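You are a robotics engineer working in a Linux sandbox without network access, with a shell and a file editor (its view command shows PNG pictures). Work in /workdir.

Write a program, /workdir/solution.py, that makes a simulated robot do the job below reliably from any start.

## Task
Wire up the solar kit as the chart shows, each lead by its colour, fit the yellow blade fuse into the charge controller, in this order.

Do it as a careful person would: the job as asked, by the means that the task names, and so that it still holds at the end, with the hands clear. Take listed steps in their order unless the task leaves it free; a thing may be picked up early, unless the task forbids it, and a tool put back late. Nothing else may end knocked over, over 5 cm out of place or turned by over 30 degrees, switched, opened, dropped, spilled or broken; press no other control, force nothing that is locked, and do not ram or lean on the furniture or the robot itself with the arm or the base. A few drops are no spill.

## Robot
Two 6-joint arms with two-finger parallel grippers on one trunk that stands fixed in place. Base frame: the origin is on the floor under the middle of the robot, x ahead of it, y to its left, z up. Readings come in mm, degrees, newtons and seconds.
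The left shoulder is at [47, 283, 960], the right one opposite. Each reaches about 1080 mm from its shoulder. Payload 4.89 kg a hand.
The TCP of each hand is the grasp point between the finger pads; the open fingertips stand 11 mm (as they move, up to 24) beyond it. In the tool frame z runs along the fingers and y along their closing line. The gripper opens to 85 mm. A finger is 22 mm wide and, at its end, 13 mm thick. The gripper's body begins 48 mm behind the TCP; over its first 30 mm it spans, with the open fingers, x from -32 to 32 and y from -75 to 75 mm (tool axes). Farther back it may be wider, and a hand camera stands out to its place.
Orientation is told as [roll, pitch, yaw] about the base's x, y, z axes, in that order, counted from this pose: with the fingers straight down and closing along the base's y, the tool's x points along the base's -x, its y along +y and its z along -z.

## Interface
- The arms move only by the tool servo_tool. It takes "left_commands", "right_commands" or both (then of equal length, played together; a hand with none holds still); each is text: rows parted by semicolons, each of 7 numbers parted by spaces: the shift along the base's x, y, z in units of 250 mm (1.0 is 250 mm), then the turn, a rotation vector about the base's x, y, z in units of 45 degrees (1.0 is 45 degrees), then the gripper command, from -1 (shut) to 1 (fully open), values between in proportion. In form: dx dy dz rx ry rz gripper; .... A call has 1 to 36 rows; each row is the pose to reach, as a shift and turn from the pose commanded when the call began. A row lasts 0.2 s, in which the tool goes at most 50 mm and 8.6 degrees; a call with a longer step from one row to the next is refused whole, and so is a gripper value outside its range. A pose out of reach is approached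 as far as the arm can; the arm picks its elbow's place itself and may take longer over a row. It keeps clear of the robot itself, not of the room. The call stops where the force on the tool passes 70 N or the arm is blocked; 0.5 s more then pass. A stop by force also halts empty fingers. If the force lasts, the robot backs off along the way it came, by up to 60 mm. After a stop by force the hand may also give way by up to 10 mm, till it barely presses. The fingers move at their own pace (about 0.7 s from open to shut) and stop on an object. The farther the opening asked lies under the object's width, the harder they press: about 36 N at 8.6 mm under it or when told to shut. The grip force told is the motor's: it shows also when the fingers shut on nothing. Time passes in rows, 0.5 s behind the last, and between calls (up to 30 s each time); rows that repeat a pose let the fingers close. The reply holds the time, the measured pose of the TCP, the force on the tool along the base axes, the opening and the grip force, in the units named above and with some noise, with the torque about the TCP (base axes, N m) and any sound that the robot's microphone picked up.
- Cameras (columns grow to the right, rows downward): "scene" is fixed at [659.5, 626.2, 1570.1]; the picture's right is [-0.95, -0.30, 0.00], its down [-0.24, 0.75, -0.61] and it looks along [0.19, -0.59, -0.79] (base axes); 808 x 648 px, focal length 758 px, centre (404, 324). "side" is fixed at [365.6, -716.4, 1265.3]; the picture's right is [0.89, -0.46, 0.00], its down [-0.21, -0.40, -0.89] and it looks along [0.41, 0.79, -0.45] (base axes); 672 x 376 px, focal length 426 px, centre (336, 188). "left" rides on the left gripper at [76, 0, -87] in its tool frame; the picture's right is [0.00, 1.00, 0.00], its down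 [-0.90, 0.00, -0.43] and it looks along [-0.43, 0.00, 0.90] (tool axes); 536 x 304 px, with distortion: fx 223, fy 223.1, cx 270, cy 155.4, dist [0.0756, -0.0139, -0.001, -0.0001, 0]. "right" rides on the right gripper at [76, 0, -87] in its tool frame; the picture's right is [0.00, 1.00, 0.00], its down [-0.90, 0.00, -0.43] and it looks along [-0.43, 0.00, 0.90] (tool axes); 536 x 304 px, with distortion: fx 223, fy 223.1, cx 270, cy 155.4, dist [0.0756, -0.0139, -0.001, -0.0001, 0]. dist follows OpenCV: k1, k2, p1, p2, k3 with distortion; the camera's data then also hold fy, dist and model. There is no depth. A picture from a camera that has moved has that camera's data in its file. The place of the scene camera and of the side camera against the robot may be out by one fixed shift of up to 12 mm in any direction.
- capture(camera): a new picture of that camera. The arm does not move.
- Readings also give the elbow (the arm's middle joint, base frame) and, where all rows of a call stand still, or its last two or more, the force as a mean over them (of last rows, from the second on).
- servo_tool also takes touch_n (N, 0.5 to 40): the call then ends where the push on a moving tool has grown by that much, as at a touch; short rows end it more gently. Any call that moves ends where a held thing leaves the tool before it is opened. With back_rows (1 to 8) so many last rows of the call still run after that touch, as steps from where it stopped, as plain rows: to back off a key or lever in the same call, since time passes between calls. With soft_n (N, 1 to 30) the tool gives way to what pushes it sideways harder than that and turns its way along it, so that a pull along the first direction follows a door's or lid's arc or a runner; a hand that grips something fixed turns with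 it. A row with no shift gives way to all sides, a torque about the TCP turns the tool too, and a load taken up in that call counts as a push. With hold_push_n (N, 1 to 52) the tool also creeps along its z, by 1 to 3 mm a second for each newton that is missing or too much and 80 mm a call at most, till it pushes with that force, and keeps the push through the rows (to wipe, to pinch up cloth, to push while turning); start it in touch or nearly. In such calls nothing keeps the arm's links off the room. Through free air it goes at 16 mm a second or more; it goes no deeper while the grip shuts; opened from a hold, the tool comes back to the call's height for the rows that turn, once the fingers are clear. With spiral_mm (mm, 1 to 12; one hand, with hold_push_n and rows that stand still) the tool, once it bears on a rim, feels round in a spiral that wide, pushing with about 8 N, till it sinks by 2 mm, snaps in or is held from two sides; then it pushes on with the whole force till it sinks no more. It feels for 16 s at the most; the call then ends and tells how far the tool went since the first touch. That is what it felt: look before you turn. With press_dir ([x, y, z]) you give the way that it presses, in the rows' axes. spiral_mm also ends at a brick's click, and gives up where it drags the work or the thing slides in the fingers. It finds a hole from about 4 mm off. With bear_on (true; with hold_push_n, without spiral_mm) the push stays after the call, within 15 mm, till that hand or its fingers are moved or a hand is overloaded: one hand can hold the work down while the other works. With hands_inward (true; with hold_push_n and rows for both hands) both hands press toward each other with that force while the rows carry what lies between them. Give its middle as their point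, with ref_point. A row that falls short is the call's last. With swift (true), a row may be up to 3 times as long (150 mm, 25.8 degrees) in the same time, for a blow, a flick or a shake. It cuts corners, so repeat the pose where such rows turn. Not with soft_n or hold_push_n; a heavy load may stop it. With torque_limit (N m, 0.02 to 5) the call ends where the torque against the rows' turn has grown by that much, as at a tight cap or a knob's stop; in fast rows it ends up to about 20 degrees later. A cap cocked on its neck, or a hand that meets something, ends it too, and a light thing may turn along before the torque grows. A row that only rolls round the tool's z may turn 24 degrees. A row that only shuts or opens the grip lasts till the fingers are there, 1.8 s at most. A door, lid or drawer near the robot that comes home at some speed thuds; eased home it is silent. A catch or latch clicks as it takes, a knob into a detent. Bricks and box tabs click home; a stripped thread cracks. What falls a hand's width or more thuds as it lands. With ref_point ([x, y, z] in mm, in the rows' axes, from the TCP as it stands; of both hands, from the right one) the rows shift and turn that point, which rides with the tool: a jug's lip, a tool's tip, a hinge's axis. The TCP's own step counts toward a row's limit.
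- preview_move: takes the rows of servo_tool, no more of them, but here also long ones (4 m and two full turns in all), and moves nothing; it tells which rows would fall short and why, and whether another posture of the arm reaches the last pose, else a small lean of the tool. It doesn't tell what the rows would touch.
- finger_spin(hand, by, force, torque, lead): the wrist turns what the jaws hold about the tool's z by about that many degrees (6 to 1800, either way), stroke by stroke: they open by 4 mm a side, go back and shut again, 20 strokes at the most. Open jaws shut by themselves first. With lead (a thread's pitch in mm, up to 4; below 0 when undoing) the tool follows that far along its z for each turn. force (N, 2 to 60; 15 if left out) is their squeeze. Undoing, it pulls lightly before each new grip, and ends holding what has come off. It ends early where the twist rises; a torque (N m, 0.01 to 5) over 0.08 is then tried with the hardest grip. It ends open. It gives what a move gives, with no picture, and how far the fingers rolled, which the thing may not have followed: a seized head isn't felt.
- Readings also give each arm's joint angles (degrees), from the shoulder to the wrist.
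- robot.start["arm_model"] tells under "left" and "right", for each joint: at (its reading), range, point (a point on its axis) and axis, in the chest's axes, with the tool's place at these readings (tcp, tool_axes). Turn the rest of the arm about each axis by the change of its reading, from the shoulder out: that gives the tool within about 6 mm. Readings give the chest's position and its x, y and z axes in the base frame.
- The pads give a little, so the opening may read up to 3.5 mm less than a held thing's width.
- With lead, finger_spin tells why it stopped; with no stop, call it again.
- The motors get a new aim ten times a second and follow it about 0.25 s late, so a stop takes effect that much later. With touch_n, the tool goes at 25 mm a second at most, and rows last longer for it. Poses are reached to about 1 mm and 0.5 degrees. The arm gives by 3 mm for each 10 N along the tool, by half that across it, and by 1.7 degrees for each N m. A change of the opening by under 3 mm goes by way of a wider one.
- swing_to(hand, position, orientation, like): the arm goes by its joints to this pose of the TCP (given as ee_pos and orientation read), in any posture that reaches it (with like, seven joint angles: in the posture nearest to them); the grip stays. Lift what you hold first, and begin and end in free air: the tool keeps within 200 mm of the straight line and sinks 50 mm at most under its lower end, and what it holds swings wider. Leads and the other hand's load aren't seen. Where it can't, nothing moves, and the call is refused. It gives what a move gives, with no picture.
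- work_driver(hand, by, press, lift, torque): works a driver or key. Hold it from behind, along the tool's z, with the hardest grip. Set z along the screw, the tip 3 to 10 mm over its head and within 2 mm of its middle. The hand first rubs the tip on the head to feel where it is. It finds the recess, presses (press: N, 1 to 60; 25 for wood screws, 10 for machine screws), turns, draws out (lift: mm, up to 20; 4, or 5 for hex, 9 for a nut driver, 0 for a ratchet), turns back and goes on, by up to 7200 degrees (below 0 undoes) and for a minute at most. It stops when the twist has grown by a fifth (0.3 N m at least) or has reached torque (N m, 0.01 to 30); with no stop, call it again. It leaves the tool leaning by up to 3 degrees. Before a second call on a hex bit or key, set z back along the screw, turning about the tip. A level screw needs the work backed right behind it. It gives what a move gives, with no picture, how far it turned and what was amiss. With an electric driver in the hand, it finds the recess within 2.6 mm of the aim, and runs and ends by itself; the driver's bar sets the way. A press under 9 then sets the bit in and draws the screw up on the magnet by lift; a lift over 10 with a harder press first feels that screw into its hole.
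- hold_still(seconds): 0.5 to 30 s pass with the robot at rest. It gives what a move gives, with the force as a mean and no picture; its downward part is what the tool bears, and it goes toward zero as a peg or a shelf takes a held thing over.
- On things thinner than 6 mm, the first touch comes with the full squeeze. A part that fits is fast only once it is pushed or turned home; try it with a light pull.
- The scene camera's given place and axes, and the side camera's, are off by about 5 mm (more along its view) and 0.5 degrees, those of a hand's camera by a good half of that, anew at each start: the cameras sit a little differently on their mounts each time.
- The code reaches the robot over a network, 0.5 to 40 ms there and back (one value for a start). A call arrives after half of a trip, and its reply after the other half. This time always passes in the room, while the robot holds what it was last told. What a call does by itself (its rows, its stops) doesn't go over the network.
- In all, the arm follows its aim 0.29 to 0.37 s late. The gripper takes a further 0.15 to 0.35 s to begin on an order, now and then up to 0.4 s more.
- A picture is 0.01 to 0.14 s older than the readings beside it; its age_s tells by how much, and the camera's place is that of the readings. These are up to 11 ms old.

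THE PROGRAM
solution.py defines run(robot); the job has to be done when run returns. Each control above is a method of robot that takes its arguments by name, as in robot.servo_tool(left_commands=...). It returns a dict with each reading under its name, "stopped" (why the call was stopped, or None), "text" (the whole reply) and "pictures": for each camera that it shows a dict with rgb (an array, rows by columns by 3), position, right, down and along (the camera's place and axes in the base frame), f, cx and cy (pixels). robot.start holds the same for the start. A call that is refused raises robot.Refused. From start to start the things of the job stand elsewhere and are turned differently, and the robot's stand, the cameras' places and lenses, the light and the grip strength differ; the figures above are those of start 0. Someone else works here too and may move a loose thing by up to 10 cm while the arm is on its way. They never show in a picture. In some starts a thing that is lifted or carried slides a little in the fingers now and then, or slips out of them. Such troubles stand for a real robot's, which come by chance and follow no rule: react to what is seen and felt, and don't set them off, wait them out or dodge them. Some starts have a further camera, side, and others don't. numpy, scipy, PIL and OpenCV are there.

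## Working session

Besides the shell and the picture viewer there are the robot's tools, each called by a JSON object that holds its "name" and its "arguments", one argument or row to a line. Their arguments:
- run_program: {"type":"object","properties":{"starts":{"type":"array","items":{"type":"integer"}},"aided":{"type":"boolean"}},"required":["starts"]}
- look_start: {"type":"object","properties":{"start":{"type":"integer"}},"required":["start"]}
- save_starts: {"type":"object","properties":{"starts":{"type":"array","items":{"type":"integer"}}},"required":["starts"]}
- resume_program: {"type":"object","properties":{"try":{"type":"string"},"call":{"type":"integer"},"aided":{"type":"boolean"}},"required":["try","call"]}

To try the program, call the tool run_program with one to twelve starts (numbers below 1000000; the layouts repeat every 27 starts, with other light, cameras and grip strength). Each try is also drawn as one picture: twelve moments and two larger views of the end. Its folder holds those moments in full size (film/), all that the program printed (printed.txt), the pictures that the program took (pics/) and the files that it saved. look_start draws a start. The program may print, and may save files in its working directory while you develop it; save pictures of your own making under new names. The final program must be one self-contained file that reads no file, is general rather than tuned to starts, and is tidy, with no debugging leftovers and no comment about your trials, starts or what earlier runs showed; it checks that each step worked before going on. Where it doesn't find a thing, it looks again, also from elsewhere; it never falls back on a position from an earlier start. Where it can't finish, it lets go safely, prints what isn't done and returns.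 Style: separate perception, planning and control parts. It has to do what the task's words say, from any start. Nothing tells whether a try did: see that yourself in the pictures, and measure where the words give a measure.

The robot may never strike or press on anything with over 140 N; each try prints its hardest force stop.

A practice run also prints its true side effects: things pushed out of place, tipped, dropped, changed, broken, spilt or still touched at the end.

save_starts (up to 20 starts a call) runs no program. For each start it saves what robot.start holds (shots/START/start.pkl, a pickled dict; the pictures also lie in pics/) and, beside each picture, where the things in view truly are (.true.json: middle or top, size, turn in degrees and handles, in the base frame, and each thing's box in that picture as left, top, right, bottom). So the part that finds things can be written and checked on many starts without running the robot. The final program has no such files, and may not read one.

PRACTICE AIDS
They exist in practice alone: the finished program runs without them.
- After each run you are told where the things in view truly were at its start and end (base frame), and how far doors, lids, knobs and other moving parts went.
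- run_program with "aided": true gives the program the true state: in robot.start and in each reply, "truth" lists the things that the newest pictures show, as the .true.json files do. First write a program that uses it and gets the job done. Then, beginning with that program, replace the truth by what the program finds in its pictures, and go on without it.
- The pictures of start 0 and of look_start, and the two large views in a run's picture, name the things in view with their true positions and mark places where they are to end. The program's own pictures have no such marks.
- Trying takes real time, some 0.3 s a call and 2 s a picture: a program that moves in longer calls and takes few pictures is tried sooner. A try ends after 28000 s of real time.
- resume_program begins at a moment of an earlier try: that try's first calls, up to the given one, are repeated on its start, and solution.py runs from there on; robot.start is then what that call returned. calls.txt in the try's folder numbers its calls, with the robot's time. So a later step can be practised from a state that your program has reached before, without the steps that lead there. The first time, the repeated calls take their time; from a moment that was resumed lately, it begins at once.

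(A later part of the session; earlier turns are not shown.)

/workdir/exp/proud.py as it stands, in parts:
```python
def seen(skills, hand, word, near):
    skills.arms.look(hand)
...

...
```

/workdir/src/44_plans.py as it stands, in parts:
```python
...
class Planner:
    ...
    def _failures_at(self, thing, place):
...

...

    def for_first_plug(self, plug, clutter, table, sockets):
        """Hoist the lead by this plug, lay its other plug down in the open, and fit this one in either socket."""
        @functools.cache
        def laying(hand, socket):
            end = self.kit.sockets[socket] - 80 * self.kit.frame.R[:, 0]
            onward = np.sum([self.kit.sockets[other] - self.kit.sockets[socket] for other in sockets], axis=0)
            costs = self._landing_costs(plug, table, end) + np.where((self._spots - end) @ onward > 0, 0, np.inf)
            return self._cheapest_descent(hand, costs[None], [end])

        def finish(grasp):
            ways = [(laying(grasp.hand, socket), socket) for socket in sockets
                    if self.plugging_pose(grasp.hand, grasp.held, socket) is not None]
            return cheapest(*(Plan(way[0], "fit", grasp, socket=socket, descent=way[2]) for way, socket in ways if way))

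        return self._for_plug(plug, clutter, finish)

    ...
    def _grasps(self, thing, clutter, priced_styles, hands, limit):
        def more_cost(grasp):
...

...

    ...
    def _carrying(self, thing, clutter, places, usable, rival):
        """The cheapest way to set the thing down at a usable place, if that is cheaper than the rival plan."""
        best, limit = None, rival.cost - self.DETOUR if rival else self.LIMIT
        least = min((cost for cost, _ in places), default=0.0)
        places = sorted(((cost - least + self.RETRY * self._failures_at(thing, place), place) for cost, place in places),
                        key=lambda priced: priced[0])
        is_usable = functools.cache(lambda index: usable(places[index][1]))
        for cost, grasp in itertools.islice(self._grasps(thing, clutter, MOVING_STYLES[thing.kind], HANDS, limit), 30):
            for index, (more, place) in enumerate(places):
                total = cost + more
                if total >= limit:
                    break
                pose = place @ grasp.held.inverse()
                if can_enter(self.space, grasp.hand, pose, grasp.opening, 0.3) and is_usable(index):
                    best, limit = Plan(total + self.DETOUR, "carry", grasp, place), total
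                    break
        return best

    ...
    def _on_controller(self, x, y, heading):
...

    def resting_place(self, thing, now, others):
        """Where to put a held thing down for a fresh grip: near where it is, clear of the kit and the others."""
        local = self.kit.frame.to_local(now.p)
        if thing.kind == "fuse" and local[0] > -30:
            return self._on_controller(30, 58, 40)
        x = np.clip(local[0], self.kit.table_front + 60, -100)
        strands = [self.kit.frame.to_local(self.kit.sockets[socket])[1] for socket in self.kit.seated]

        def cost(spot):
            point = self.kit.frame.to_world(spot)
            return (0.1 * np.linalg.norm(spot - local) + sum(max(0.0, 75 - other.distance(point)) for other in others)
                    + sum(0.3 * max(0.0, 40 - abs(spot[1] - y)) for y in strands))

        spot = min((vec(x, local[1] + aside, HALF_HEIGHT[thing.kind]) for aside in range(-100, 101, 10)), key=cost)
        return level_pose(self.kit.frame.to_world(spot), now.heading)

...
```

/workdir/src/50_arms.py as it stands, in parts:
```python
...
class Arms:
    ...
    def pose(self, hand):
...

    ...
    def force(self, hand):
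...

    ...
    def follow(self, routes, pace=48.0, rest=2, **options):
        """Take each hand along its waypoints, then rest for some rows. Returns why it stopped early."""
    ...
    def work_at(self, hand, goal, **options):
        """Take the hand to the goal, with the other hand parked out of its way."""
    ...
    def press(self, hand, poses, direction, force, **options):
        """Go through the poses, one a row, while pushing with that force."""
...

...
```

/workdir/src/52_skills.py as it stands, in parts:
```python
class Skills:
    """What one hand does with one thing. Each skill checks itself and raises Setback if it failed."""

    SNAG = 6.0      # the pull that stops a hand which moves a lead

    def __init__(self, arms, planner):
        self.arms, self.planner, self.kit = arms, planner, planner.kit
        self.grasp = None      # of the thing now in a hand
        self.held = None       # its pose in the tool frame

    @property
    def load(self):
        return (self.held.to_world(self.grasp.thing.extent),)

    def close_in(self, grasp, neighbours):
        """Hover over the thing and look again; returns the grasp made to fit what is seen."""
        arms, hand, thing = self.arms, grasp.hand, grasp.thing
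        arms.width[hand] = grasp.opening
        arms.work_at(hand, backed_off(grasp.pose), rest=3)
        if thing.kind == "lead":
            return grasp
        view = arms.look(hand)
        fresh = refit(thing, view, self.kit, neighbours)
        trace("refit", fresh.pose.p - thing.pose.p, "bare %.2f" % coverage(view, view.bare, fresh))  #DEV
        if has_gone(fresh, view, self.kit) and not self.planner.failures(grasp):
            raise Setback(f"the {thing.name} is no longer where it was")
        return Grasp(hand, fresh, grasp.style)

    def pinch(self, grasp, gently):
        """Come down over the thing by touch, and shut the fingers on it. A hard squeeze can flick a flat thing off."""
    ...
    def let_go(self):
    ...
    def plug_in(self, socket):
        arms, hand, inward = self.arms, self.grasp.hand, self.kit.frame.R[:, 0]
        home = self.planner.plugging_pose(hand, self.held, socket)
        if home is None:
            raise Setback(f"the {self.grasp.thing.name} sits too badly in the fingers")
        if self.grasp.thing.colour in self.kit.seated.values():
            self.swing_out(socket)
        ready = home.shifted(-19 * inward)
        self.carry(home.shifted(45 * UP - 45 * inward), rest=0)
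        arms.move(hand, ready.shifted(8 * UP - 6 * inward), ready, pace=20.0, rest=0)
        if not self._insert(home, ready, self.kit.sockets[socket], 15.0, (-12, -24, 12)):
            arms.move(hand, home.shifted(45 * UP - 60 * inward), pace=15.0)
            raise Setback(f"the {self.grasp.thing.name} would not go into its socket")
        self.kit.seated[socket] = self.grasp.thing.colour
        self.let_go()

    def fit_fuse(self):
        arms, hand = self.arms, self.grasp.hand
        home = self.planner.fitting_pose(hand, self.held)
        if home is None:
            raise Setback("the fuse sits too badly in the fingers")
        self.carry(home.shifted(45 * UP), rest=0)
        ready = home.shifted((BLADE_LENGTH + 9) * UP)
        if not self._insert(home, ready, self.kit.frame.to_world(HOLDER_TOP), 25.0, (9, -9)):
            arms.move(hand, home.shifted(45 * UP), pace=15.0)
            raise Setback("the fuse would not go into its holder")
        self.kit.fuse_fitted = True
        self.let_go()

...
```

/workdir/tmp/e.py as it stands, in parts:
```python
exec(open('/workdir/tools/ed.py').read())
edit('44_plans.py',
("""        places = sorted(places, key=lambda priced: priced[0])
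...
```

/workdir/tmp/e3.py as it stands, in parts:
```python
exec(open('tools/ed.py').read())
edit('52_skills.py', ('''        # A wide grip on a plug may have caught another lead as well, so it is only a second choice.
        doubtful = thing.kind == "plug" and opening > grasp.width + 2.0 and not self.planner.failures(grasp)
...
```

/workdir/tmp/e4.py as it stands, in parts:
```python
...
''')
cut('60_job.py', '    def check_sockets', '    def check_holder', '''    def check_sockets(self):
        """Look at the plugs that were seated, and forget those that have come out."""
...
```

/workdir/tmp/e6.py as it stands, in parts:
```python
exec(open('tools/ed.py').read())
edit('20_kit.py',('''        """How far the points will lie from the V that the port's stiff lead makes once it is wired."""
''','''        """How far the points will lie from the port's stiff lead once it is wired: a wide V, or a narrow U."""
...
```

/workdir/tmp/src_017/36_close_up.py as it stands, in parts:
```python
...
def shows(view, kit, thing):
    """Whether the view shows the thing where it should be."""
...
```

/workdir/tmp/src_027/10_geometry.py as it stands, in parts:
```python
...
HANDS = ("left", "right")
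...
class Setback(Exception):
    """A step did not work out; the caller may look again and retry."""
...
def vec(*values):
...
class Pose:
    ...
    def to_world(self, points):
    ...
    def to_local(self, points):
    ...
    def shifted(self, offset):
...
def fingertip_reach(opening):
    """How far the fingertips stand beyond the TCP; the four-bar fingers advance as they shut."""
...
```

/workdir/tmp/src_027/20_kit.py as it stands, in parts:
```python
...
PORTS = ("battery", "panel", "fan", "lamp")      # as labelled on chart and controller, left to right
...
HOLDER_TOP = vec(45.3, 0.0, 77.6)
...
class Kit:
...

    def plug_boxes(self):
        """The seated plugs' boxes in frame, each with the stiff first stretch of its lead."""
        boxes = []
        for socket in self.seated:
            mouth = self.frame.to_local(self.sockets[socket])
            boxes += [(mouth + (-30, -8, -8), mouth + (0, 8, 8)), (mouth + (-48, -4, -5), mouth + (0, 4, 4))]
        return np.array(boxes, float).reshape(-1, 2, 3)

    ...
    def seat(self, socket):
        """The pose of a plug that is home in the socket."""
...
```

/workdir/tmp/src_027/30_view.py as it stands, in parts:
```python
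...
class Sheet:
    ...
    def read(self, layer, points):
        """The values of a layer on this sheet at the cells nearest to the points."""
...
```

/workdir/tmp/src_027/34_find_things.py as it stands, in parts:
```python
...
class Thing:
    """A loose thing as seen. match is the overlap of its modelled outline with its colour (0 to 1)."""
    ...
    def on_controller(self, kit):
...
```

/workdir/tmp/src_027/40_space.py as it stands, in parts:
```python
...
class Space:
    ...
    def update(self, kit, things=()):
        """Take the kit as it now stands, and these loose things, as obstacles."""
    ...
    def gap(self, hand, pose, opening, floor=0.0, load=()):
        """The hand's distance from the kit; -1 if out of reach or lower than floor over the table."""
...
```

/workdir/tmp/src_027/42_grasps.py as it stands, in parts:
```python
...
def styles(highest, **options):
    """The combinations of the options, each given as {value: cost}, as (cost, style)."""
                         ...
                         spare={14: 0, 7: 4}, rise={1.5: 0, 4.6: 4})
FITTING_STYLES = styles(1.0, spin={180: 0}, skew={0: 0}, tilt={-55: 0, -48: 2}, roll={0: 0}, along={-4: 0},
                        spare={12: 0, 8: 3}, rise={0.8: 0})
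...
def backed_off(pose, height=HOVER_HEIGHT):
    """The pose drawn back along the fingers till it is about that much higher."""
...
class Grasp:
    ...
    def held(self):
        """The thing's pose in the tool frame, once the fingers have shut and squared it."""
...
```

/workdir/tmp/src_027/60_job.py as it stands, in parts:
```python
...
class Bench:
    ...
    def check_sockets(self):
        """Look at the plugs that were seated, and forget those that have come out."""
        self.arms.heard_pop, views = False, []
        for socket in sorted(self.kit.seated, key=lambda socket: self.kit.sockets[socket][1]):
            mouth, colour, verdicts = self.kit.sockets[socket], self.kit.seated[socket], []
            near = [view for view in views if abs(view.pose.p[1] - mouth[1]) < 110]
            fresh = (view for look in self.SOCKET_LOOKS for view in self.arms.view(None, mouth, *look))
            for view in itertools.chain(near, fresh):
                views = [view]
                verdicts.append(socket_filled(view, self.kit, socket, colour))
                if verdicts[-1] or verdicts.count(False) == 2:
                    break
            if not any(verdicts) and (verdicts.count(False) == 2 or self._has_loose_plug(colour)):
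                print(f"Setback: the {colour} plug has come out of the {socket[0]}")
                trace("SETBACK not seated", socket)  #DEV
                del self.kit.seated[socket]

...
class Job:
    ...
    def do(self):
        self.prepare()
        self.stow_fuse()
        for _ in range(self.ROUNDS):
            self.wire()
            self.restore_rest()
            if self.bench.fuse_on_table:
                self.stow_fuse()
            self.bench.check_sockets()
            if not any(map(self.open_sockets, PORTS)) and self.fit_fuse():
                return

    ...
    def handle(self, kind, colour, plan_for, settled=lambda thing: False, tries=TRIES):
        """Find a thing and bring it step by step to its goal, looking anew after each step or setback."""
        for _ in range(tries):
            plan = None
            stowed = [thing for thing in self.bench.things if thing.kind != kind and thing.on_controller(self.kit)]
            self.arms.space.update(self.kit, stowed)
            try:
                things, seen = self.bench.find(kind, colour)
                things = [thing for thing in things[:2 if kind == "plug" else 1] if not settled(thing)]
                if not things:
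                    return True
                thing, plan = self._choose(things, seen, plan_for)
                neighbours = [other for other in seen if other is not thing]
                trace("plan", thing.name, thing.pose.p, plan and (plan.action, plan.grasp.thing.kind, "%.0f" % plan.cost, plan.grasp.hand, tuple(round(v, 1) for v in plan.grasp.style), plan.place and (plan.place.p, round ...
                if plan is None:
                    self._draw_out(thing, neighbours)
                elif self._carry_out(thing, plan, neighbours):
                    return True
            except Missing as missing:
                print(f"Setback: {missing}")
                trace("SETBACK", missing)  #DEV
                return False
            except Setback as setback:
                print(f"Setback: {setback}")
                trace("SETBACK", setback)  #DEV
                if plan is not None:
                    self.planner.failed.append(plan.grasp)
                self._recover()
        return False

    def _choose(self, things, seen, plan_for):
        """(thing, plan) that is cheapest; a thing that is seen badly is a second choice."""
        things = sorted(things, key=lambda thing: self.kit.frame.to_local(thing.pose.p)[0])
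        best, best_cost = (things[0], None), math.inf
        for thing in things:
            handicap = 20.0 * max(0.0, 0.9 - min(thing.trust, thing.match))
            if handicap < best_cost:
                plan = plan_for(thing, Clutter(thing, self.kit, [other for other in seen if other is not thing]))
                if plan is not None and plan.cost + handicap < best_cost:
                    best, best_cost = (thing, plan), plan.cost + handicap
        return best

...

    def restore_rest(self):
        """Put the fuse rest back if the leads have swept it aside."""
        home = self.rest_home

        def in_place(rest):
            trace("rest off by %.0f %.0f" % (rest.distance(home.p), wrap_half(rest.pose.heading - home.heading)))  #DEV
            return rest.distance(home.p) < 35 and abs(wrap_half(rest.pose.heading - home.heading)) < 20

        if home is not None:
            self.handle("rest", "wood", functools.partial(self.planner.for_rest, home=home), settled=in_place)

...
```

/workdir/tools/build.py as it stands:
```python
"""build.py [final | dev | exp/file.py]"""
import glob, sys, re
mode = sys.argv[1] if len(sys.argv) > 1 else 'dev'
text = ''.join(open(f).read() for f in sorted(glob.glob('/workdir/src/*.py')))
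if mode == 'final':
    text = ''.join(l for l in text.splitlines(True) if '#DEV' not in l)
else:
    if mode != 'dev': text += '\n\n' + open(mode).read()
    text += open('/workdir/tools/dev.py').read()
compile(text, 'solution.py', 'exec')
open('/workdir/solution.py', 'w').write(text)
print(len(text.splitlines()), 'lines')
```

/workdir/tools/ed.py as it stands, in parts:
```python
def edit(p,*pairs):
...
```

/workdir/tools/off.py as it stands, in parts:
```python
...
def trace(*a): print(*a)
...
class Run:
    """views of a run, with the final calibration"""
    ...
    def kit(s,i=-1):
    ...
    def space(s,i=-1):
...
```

View /workdir/tmp/a.png

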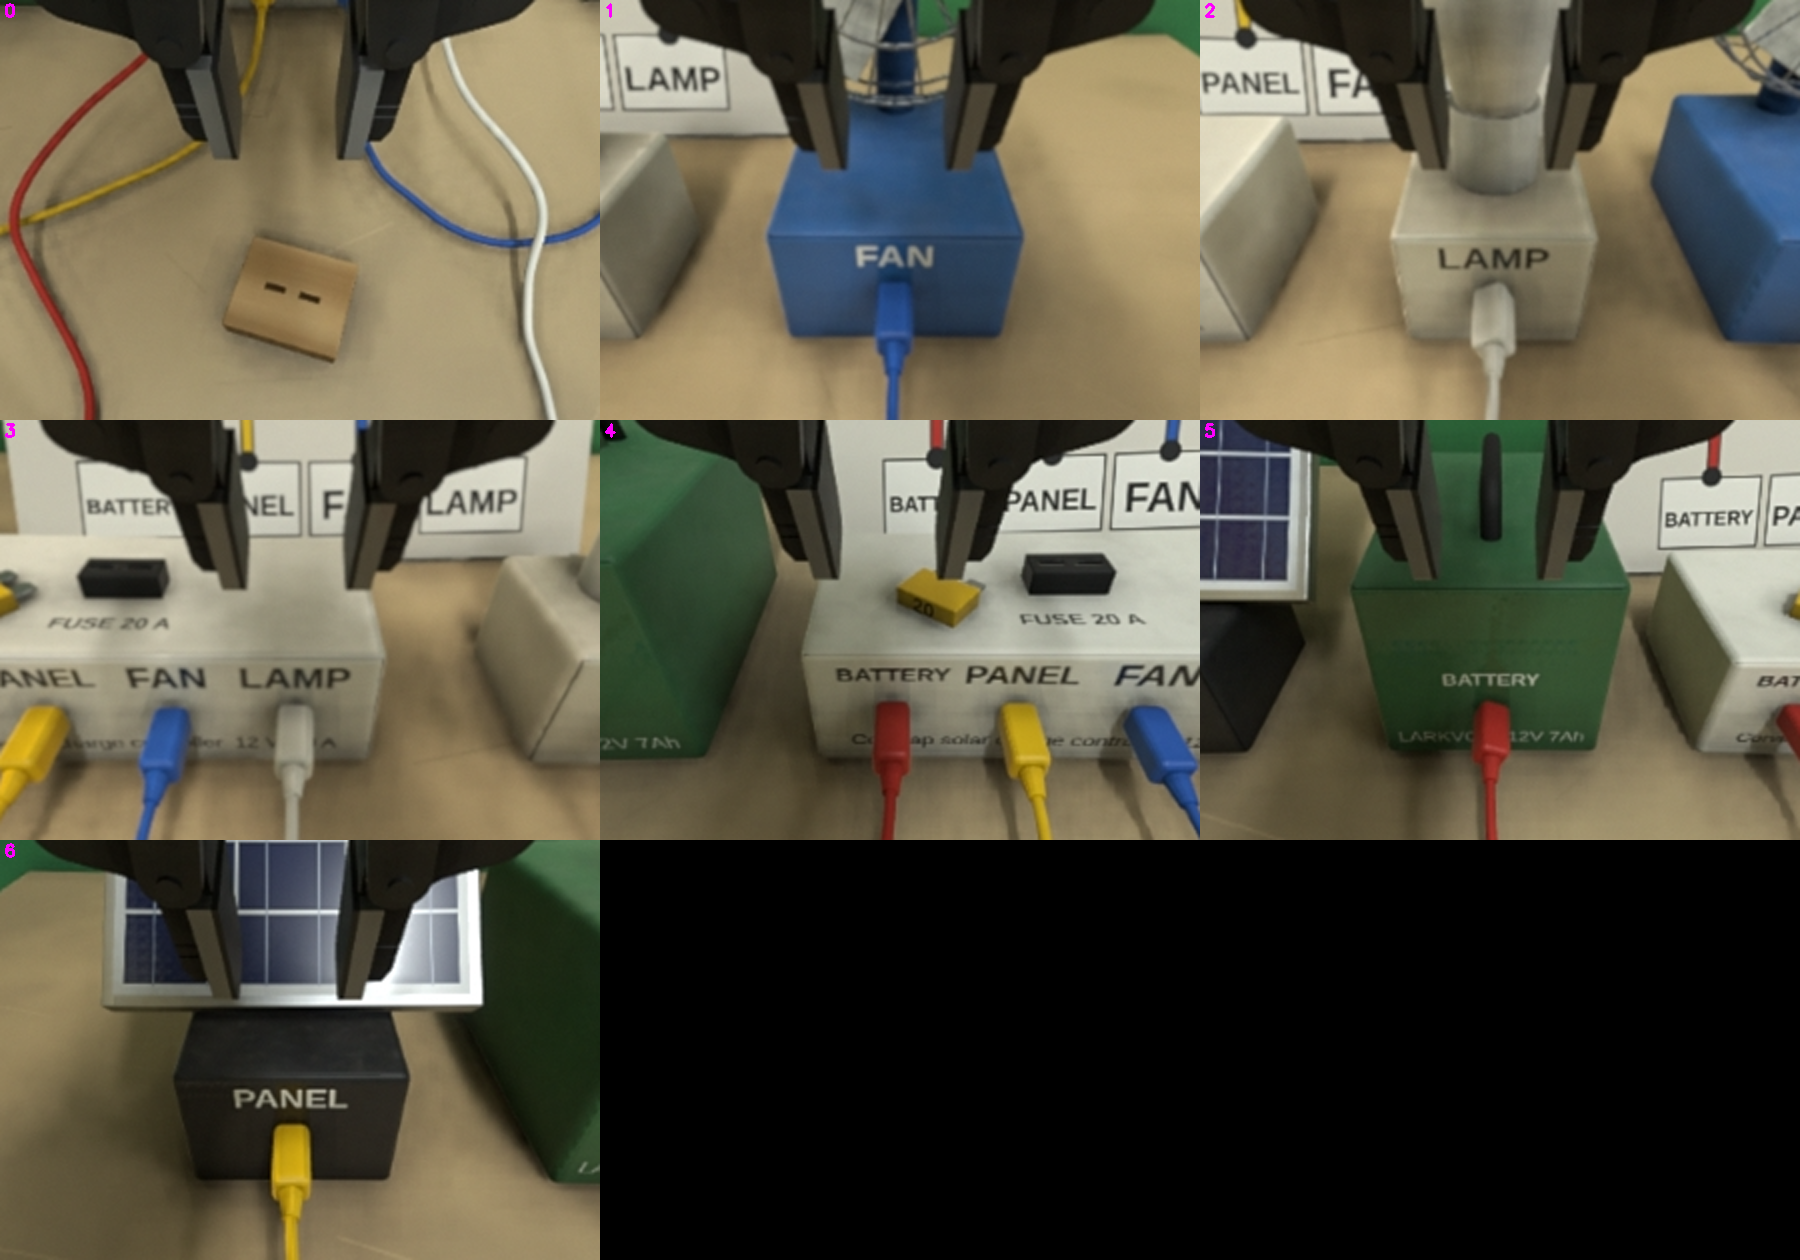

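```bash
cd /workdir; for r in runs/030*; do echo $r; grep -n "SETBACK\|plan " $r/trace.txt | cut -c1-190 | head -30; done; f=$(grep -l "met something" runs/030*/trace.txt); n=$(grep -n "met something" $f | head -1 | cut -d: -f1); sed -n "$((n-32)),$((n+3))p" $f | cut -c1-230
```

```text
runs/030_start3005
81:    plan yellow fuse [630.5  23.1 744.3] ('carry', 'fuse', '14', 'right', (0, 0, 15, 0, 0, 14, 1.2), (array([909.8, -58.1, 810. ]), 40), None, None)
103:    plan yellow fuse [913.1 -58.1 810. ] ('fit', 'fuse', '4', 'right', (180, 0, -55, 0, -4, 12, 0.8), None, None, None)
142:    plan yellow fuse [912.7 -60.4 810. ] ('fit', 'fuse', '4', 'right', (180, 0, -55, 0, -4, 12, 0.8), None, None, None)
178:    plan yellow fuse [911.1  56.4 810. ] ('fit', 'fuse', '4', 'left', (180, 0, -55, 0, -4, 12, 0.8), None, None, None)
195:    SETBACK there is no clear way for the hand
205:    plan yellow fuse [911.6  57.  810. ] ('carry', 'fuse', '18', 'left', (0, 0, 30, 0, 0, 14, 1.2), (array([909.8, -58.1, 810. ]), -40), None, None)
222:    plan yellow fuse [911.8 -57.1 810. ] ('fit', 'fuse', '4', 'right', (180, 0, -55, 0, -4, 12, 0.8), None, None, None)
262:    plan yellow fuse [911.  -59.2 810. ] ('fit', 'fuse', '4', 'right', (180, 0, -55, 0, -4, 12, 0.8), None, None, None)
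296:    plan yellow fuse [911.1  56.3 810. ] ('carry', 'fuse', '18', 'left', (0, 0, 30, 0, 0, 14, 1.2), (array([909.8, -58.1, 810. ]), -40), None, None)
315:    plan yellow fuse [911.8 -56.6 810. ] ('fit', 'fuse', '4', 'right', (180, 0, -55, 0, -4, 12, 0.8), None, None, None)
340:    plan red plug [805.1 -87.5 746.8] ('fit', 'plug', '5', 'right', (0, -12, 15, 0, -2, 14, 1.5), None, ('controller', 'battery'), None)
457:    plan yellow plug [ 666.4 -168.7  746.8] ('fit', 'plug', '0', 'right', (0, 0, 25, 0, -2, 14, 1.5), None, ('controller', 'panel'), None)
523:    plan blue plug [768.2 112.2 746.8] ('fit', 'plug', '0', 'left', (0, 0, 25, 0, -2, 14, 1.5), None, ('controller', 'fan'), None)
601:    plan white plug [662.  163.  746.8] ('fit', 'plug', '0', 'left', (0, 0, 25, 0, -2, 14, 1.5), None, ('controller', 'lamp'), None)
runs/030_start3008
80:    plan yellow fuse [727.3  31.7 744.2] ('carry', 'fuse', '13', 'left', (0, 0, 15, 0, 0, 14, 1.2), (array([909.7, 108. , 809.9]), 40), None, None)
100:    plan yellow fuse [909.7 108.  809.9] ('fit', 'fuse', '4', 'left', (180, 0, -55, 0, -4, 12, 0.8), None, None, None)
138:    plan yellow fuse [910.9  -8.7 809.9] ('fit', 'fuse', '4', 'right', (180, 0, -55, 0, -4, 12, 0.8), None, None, None)
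155:    SETBACK there is no clear way for the hand
156:    SETBACK in recovery there is no clear way for the hand
165:    plan yellow fuse [961.4  33.3 809.9] ('carry', 'fuse', '19', 'left', (270, 0, 25, 0, -1, 12, 5.6), (array([909.7, 108. , 809.9]), 40), None, None)
182:    plan yellow fuse [907.8 111.4 809.9] ('fit', 'fuse', '4', 'left', (180, 0, -55, 0, -4, 12, 0.8), None, None, None)
216:    plan yellow fuse [910.5 107.3 809.9] ('fit', 'fuse', '4', 'left', (180, 0, -55, 0, -4, 12, 0.8), None, None, None)
248:    plan yellow fuse [911.8  -8.3 809.9] ('carry', 'fuse', '18', 'right', (0, 0, 30, 0, 0, 14, 1.2), (array([909.7, 108. , 809.9]), 40), None, None)
258:    SETBACK the fingers met something above the yellow fuse
262:    plan yellow fuse [928.2 -34.8 809.9] ('carry', 'fuse', '18', 'right', (0, 0, 30, 0, 0, 14, 1.2), (array([909.7, 108. , 809.9]), 40), None, None)
279:    plan yellow fuse [909.7 106.3 809.9] ('fit', 'fuse', '4', 'left', (180, 0, -55, 0, -4, 12, 0.8), None, None, None)
305:    plan red plug [722.6 -50.9 746.7] ('fit', 'plug', '0', 'right', (0, 0, 25, 0, -2, 14, 1.5), None, ('controller', 'battery'), None)
417:    plan yellow plug [ 656.5 -109.7  746.7] ('fit', 'plug', '1', 'right', (0, 0, 25, 0, -2, 14, 1.5), None, ('controller', 'panel'), None)
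487:    plan blue plug [800.2 167.9 746.7] ('fit', 'plug', '0', 'left', (0, 0, 25, 0, -2, 14, 1.5), None, ('controller', 'fan'), None)
568:    plan white plug [635.8 154.8 746.7] ('fit', 'plug', '6', 'left', (0, 0, 25, 0, -2, 14, 4.6), None, ('controller', 'lamp'), None)
    EXP lifted left o 28.7 (array([ 3.5,  2.7, -0.2]), -50.0, 90)
#162 t366.6 _carry_out>cycle>carry>travel L [906.0, 50.4, 885.7] [0, -35, 0] F [0.3, -0.4, -0.1] o 28.7 g31 
#163 t368.6 _carry_out>cycle>settle>move L [906.1, 49.8, 861.5] [0, -35, 0] F [0.8, 0.0, -0.8] o 28.7 g31 
#164 t369.8 _carry_out>cycle>settle>move L [907.3, 50.2, 861.4] [0, -35, 0] F [0.2, -0.6, -0.7] o 28.7 g30 
#165 pic 52 left _carry_out>cycle>log>seen
    EXP ready left o 28.7 (array([-0.7, -0.2, -4.1]), 90.0, 1)
#166 t371.4 _carry_out>cycle>move L [906.6, 50.8, 886.4] [0, -35, 0] F [0.1, -0.5, -0.4] o 28.7 g31 
#167 t376.9 _carry_out>cycle>set_down>carry>travel L [854.5, -54.2, 867.5] [0, 55, -140] F [0.4, 0.7, -0.5] o 28.7 g31 
#168 t379.1 _carry_out>cycle>set_down>move L [898.8, -17.5, 848.6] [0, 54, -140] F [0.2, 0.0, 0.2] o 28.7 g31 
#169 t381.4 _carry_out>cycle>set_down>probe L [897.4, -18.0, 830.5] [0, 55, -140] F [-0.4, 0.3, 0.7] o 28.7 g31 {'stopped': "stopped in row 9 (left hand): the force on the tool changed by as much as was asked; the commanded pose n
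#170 t382.3 _carry_out>cycle>set_down>move L [897.4, -17.8, 830.5] [0, 55, -140] F [0.2, 0.8, 1.7] o 28.7 g30 
#171 t383.9 _carry_out>cycle>set_down>let_go>grip L [898.6, -17.2, 830.6] [0, 55, -140] F [-0.2, -0.2, -0.3] o 40.8 g0 
#172 t385.7 _carry_out>cycle>set_down>let_go>move L [853.5, -53.9, 870.7] [0, 55, -140] F [-0.7, -0.1, 0.8] o 40.8 g0 
#173 t391.9 find>view>travel L [814.4, 50.2, 931.4] [0, 0, 0] F [0.4, 0.1, 0.2] o 40.8 g0 
#174 pic 53 left find>view
    sight []
#175 t394.9 find>view>travel L [655.9, 50.9, 930.6] [0, 0, 0] F [0.6, 0.6, 0.7] o 40.8 g0 
#176 pic 54 left find>view
    sight [('yellow plug', array([ 655.4, -111.3,  746.7]), 66, 0.83, 0.75), ('yellow plug', array([ 696.3, -129.8,  746.7]), 64, 0.85, 0.65), ('yellow fuse', array([914.9, -10.7, 809.9]), 34, 0.9, 0.07)]
#177 t401.3 find>_look_closer>view>travel L [896.2, -11.0, 928.1] [0, -16, 0] F [-1.0, 0.7, 0.9] o 40.8 g0 
#178 pic 55 left find>_look_closer>view
    sight [('yellow fuse', array([911.8,  -8.3, 809.9]), 42, 0.88, 1.08)]
    plan yellow fuse [911.8  -8.3 809.9] ('carry', 'fuse', '18', 'right', (0, 0, 30, 0, 0, 14, 1.2), (array([909.7, 108. , 809.9]), 40), None, None)
#179 t406.8 _carry_out>close_in>travel L [529.9, 550.0, 1080.4] [0, 0, 0] F [-0.8, -0.6, -0.3] o 40.8 g0 
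#180 t411.7 _carry_out>close_in>travel R [882.0, -37.5, 886.6] [0, -30, 42] F [-0.1, -0.9, 0.3] o 43.0 g0 
#181 pic 56 right _carry_out>close_in
    refit [0. 0. 0.] bare 0.01
#182 t414.4 _carry_out>pinch>settle>move R [896.9, -23.9, 851.6] [0, -30, 42] F [0.1, -0.2, 0.5] o 43.0 g0 
#183 t415.6 _carry_out>pinch>settle>move R [894.3, -23.6, 852.9] [0, -30, 42] F [-0.1, -0.3, 0.0] o 43.0 g0 
#184 t417.7 _carry_out>pinch>probe R [900.3, -18.6, 839.5] [0, -30, 42] F [0.2, 0.4, -0.1] o 43.0 g0 {'stopped': "stopped in row 8 (right hand): the force on the tool changed by as much as was asked; the commanded pose now lies on
    touch short 7.0
#185 t419.3 _carry_out>pinch>move R [878.0, -38.1, 886.3] [0, -30, 43] F [0.7, 0.0, 0.6] o 43.0 g0 
    SETBACK the fingers met something above the yellow fuse
#186 t422.6 find>view>travel R [894.0, -9.7, 928.8] [0, -16, 0] F [0.1, 0.3, 0.9] o 43.0 g0 
#187 pic 57 right find>view
    sight [('yellow fuse', array([928.2, -34.8, 809.9]), 41, 0.88, 1.0)]
```

```bash
cd /workdir; cp -r src tmp/src_030; python3 - <<'E'
exec(open('tools/ed.py').read())
edit('44_plans.py',
('''        """Where to put a held thing down for a fresh grip: near where it is, clear of the kit and the others."""
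        local = self.kit.frame.to_local(now.p)
        if thing.kind == "fuse" and local[0] > -30:
            return self._on_controller(30, 58, 40)
''','''        """Where to put a held thing down for a fresh grip: a plug nearby, clear of the others; else where it was."""
        if thing.kind == "fuse":
            return thing.pose
        local = self.kit.frame.to_local(now.p)
'''),
('''        places = sorted(((cost - least + self.RETRY * self._failures_at(thing, place), place) for cost, place in places),
                        key=lambda priced: priced[0])
''','''        places = [(cost - least + self.RETRY * self._failures_at(thing, place), place) for cost, place in places]
        places.sort(key=lambda priced: priced[0])
'''),
('''    def for_first_plug(self''','''    def seated_grasp(self, socket):
        """A grasp on the plug that sits in the socket; None if there is no room for one."""
        plug = Thing("plug", self.kit.seated[socket], self.kit.seat(socket))
        return next((grasp for _, grasp in self._grasps(plug, None, SEATED_STYLES, HANDS, self.LIMIT)), None)

    def for_first_plug(self'''))
edit('42_grasps.py',
('''FITTING_STYLES =''','''SEATED_STYLES = styles(5.5, spin={0: 0}, skew={0: 0}, tilt={25: 0, 15: 2, 35: 3}, roll={0: 0}, along={-7: 0},
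                       spare={14: 0}, rise={4.6: 0})
FITTING_STYLES ='''))
edit('52_skills.py',
('''    def fit_fuse(self):''','''    def press_home(self, socket):
        """Take hold of a seated plug and press it in as far as it goes."""
        arms, grasp = self.arms, self.planner.seated_grasp(socket)
        if grasp is None:
            raise Setback(f"there is no room to press the {self.kit.seated[socket]} plug home")
        self.hover(grasp)
        self.pinch(grasp, gently=False)
        before = arms.pose(grasp.hand).p  #DEV
        arms.press(grasp.hand, [arms.aim[grasp.hand]] * 5, self.kit.frame.R[:, 0], self.PLUG_PUSH)
        trace("pressed", socket, grasp.hand, grasp.style.tilt, arms.pose(grasp.hand).p - before, arms.force(grasp.hand), arms.reading.get("heard"))  #DEV
        self.let_go()

    def fit_fuse(self):'''),
('''    SNAG = 6.0      # the pull that stops a hand which moves a lead
''','''    SNAG = 6.0      # the pull that stops a hand which moves a lead
    PLUG_PUSH = 15.0
    FUSE_PUSH = 25.0
'''),
('self.kit.sockets[socket], 15.0, (-12','self.kit.sockets[socket], self.PLUG_PUSH, (-12'),
('to_world(HOLDER_TOP), 25.0, (9','to_world(HOLDER_TOP), self.FUSE_PUSH, (9'),
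('''    def close_in(self, grasp, neighbours):
        """Hover over the thing and look again; returns the grasp made to fit what is seen."""
        arms, hand, thing = self.arms, grasp.hand, grasp.thing
        arms.width[hand] = grasp.opening
        arms.work_at(hand, backed_off(grasp.pose), rest=3)
''','''    def hover(self, grasp):
        self.arms.width[grasp.hand] = grasp.opening
        self.arms.work_at(grasp.hand, backed_off(grasp.pose), rest=3)

    def close_in(self, grasp, neighbours):
        """Hover over the thing and look again; returns the grasp made to fit what is seen."""
        arms, hand, thing = self.arms, grasp.hand, grasp.thing
        self.hover(grasp)
'''))
edit('60_job.py',
('''            self.bench.check_sockets()
            if not any(map(self.open_sockets, PORTS)) and self.fit_fuse():''','''            self.press_plugs_home()
            self.bench.check_sockets()
            if not any(map(self.open_sockets, PORTS)) and self.fit_fuse():'''),
('''            stowed = [thing for thing in self.bench.things if thing.kind != kind and thing.on_controller(self.kit)]
            self.arms.space.update(self.kit, stowed)
''','''            self._update_space(kind)
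'''),
('''    def _choose(self''','''    def _update_space(self, handled):
        """Keep the hands off the seated plugs, and off what lies on the controller unless it is to be handled."""
        stowed = [thing for thing in self.bench.things if thing.kind != handled and thing.on_controller(self.kit)]
        self.arms.space.update(self.kit, stowed)

    def _choose(self'''),
('''    def restore_rest(self):''','''    def press_plugs_home(self):
        """A tug on its lead can ease a seated plug out by less than a picture shows."""
        self._update_space("plug")
        for socket in self.kit.seated_in_line():
            try:
                self.skills.press_home(socket)
            except Setback as setback:
                print(f"Setback: {setback}")
                trace("SETBACK", setback)  #DEV

    def restore_rest(self):'''),
('''        for socket in sorted(self.kit.seated, key=lambda socket: self.kit.sockets[socket][1]):''','''        for socket in self.kit.seated_in_line():'''))
edit('20_kit.py',
('''    def plug_boxes(self):''','''    def seated_in_line(self):
        """The sockets that hold a plug, from right to left."""
        return sorted(self.seated, key=lambda socket: self.sockets[socket][1])

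    def plug_boxes(self):'''))
E
cat > tmp/t7.py <<'E'
exec(open('/workdir/tools/off.py').read())
for name in ('027_start2013','027_start2020','027_start2054','027_start2055','027_start2073','027_start2077'):
    R=Run(name); kit=R.kit(); sp=R.space(); pl=Planner(sp,kit)
    print(name, kit.frame.p, [(s[0][:3], g and (g.hand[0], g.style.tilt, round(sp.gap(g.hand,g.pose,28,-1),1), round(sp.gap(g.hand,backed_off(g.pose,-4).shifted(vec(4,0,0)),14,-1),1))) for s in kit.seated_in_line() for g in [pl.seated_grasp(s)]])
g=pl.seated_grasp(('fan','fan')); print(g.pose.p, g.pose.to_world((0,0,fingertip_reach(14))), kit.sockets['fan','fan'])
E
python3 tmp/t7.py
```

```text
027_start2013 [879.5  -0.4 740.1] [('fan', ('r', 25, 6.0, 0.0)), ('lam', ('r', 25, 6.0, 0.0)), ('con', ('r', 25, 6.0, 0.0)), ('con', ('r', 25, 6.0, 0.0)), ('con', ('l', 25, 6.0, 0.0)), ('con', ('l', 25, 6.0, 0.0)), ('bat', ('l', 25, 6.0, 0.0)), ('pan', ('l', 25, 6.0, 0.0))]
027_start2020 [879.1  50.1 739.8] [('fan', ('r', 25, 6.0, 0.0)), ('lam', ('r', 25, 6.0, 0.0)), ('con', ('r', 25, 6.0, 0.0)), ('con', ('l', 25, 6.0, 0.0)), ('con', ('l', 25, 6.0, 0.0)), ('con', ('l', 25, 6.0, 0.0)), ('bat', ('l', 25, 6.0, 0.0)), ('pan', ('l', 25, 6.0, 0.0))]
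027_start2054 [879.6 -49.8 739.9] [('fan', ('r', 25, 6.0, 0.0)), ('lam', ('r', 25, 6.0, 0.0)), ('con', ('r', 25, 6.0, 0.0)), ('con', ('r', 25, 6.0, 0.0)), ('con', ('r', 25, 6.0, 0.0)), ('con', ('l', 25, 6.0, 0.0)), ('bat', ('l', 25, 6.0, 0.0)), ('pan', ('l', 25, 6.0, 0.0))]
027_start2055 [879.5 -50.3 740.1] [('fan', ('r', 25, 6.0, 0.0)), ('lam', ('r', 25, 6.0, 0.0)), ('con', ('r', 25, 6.0, 0.0)), ('con', ('r', 25, 6.0, 0.0)), ('con', ('r', 25, 6.0, 0.0)), ('con', ('l', 25, 6.0, 0.0)), ('bat', ('l', 25, 6.0, 0.0)), ('pan', ('l', 25, 6.0, 0.0))]
027_start2073 [ 880.3 -100.1  740.1] [('fan', ('r', 25, 6.0, 0.0)), ('lam', ('r', 25, 6.0, 0.0)), ('con', ('r', 25, 6.0, 0.0)), ('con', ('r', 25, 6.0, 0.0)), ('con', ('r', 25, 6.0, 0.0)), ('con', ('r', 25, 6.0, 0.0)), ('bat', ('l', 25, 6.0, 0.0)), ('pan', ('l', 25, 6.0, 0.0))]
027_start2077 [880.   -0.3 739.7] [('fan', ('r', 25, 6.0, 0.0)), ('lam', ('r', 25, 6.0, 0.0)), ('con', ('r', 25, 6.0, 0.0)), ('con', ('r', 25, 6.0, 0.0)), ('con', ('l', 25, 6.0, 0.0)), ('con', ('l', 25, 6.0, 0.0)), ('bat', ('l', 25, 6.0, 0.0)), ('pan', ('l', 25, 6.0, 0.0))]
[ 848.  -375.3  799.7] [ 858.3 -375.3  777.7] [ 879.8 -375.3  775.4]
```

```bash
cd /workdir; python3 - <<'E'
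exec(open('tools/ed.py').read())
edit('42_grasps.py',('spare={14: 0}, rise={4.6: 0})\nFITTING','spare={14: 0}, rise={1.5: 0})\nFITTING'))
E
cat > exp/ease.py <<'E'
# experiment: ease seated plugs out again, and spoil the first two fuse insertions
_let_go = Skills.let_go
EASE = {"panel": 6.0, "lamp": 8.0, "fan": 11.0}
def let_go(self):
    last = list(self.kit.seated)[-1] if self.kit.seated else None
    if last is not None and list(self.kit.seated.values()).count(self.kit.seated[last]) == 2 and last[1] in EASE and self.grasp.thing.colour == self.kit.seated[last]:
        hand = self.grasp.hand
        self.arms.follow({hand: [self.arms.aim[hand].shifted(-EASE.pop(last[1]) * self.kit.frame.R[:, 0])]}, pace=3.0)
        trace("EASED", last, self.arms.reading.get("heard"), self.arms.pose(hand).p)
    _let_go(self)
Skills.let_go = let_go
_fit = Skills.fit_fuse
SPOIL = [0, 6.0]
def fit_fuse(self):
    if SPOIL:
        off = SPOIL.pop()
        if off:
            self.held = self.held.shifted(vec(off, 0, 0))
        else:
            self._insert = lambda *a: False
    try: _fit(self)
    finally: self.__dict__.pop('_insert', None)
Skills.fit_fuse = fit_fuse
E
python3 tools/build.py exp/ease.py
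```

```text
2598 lines
```

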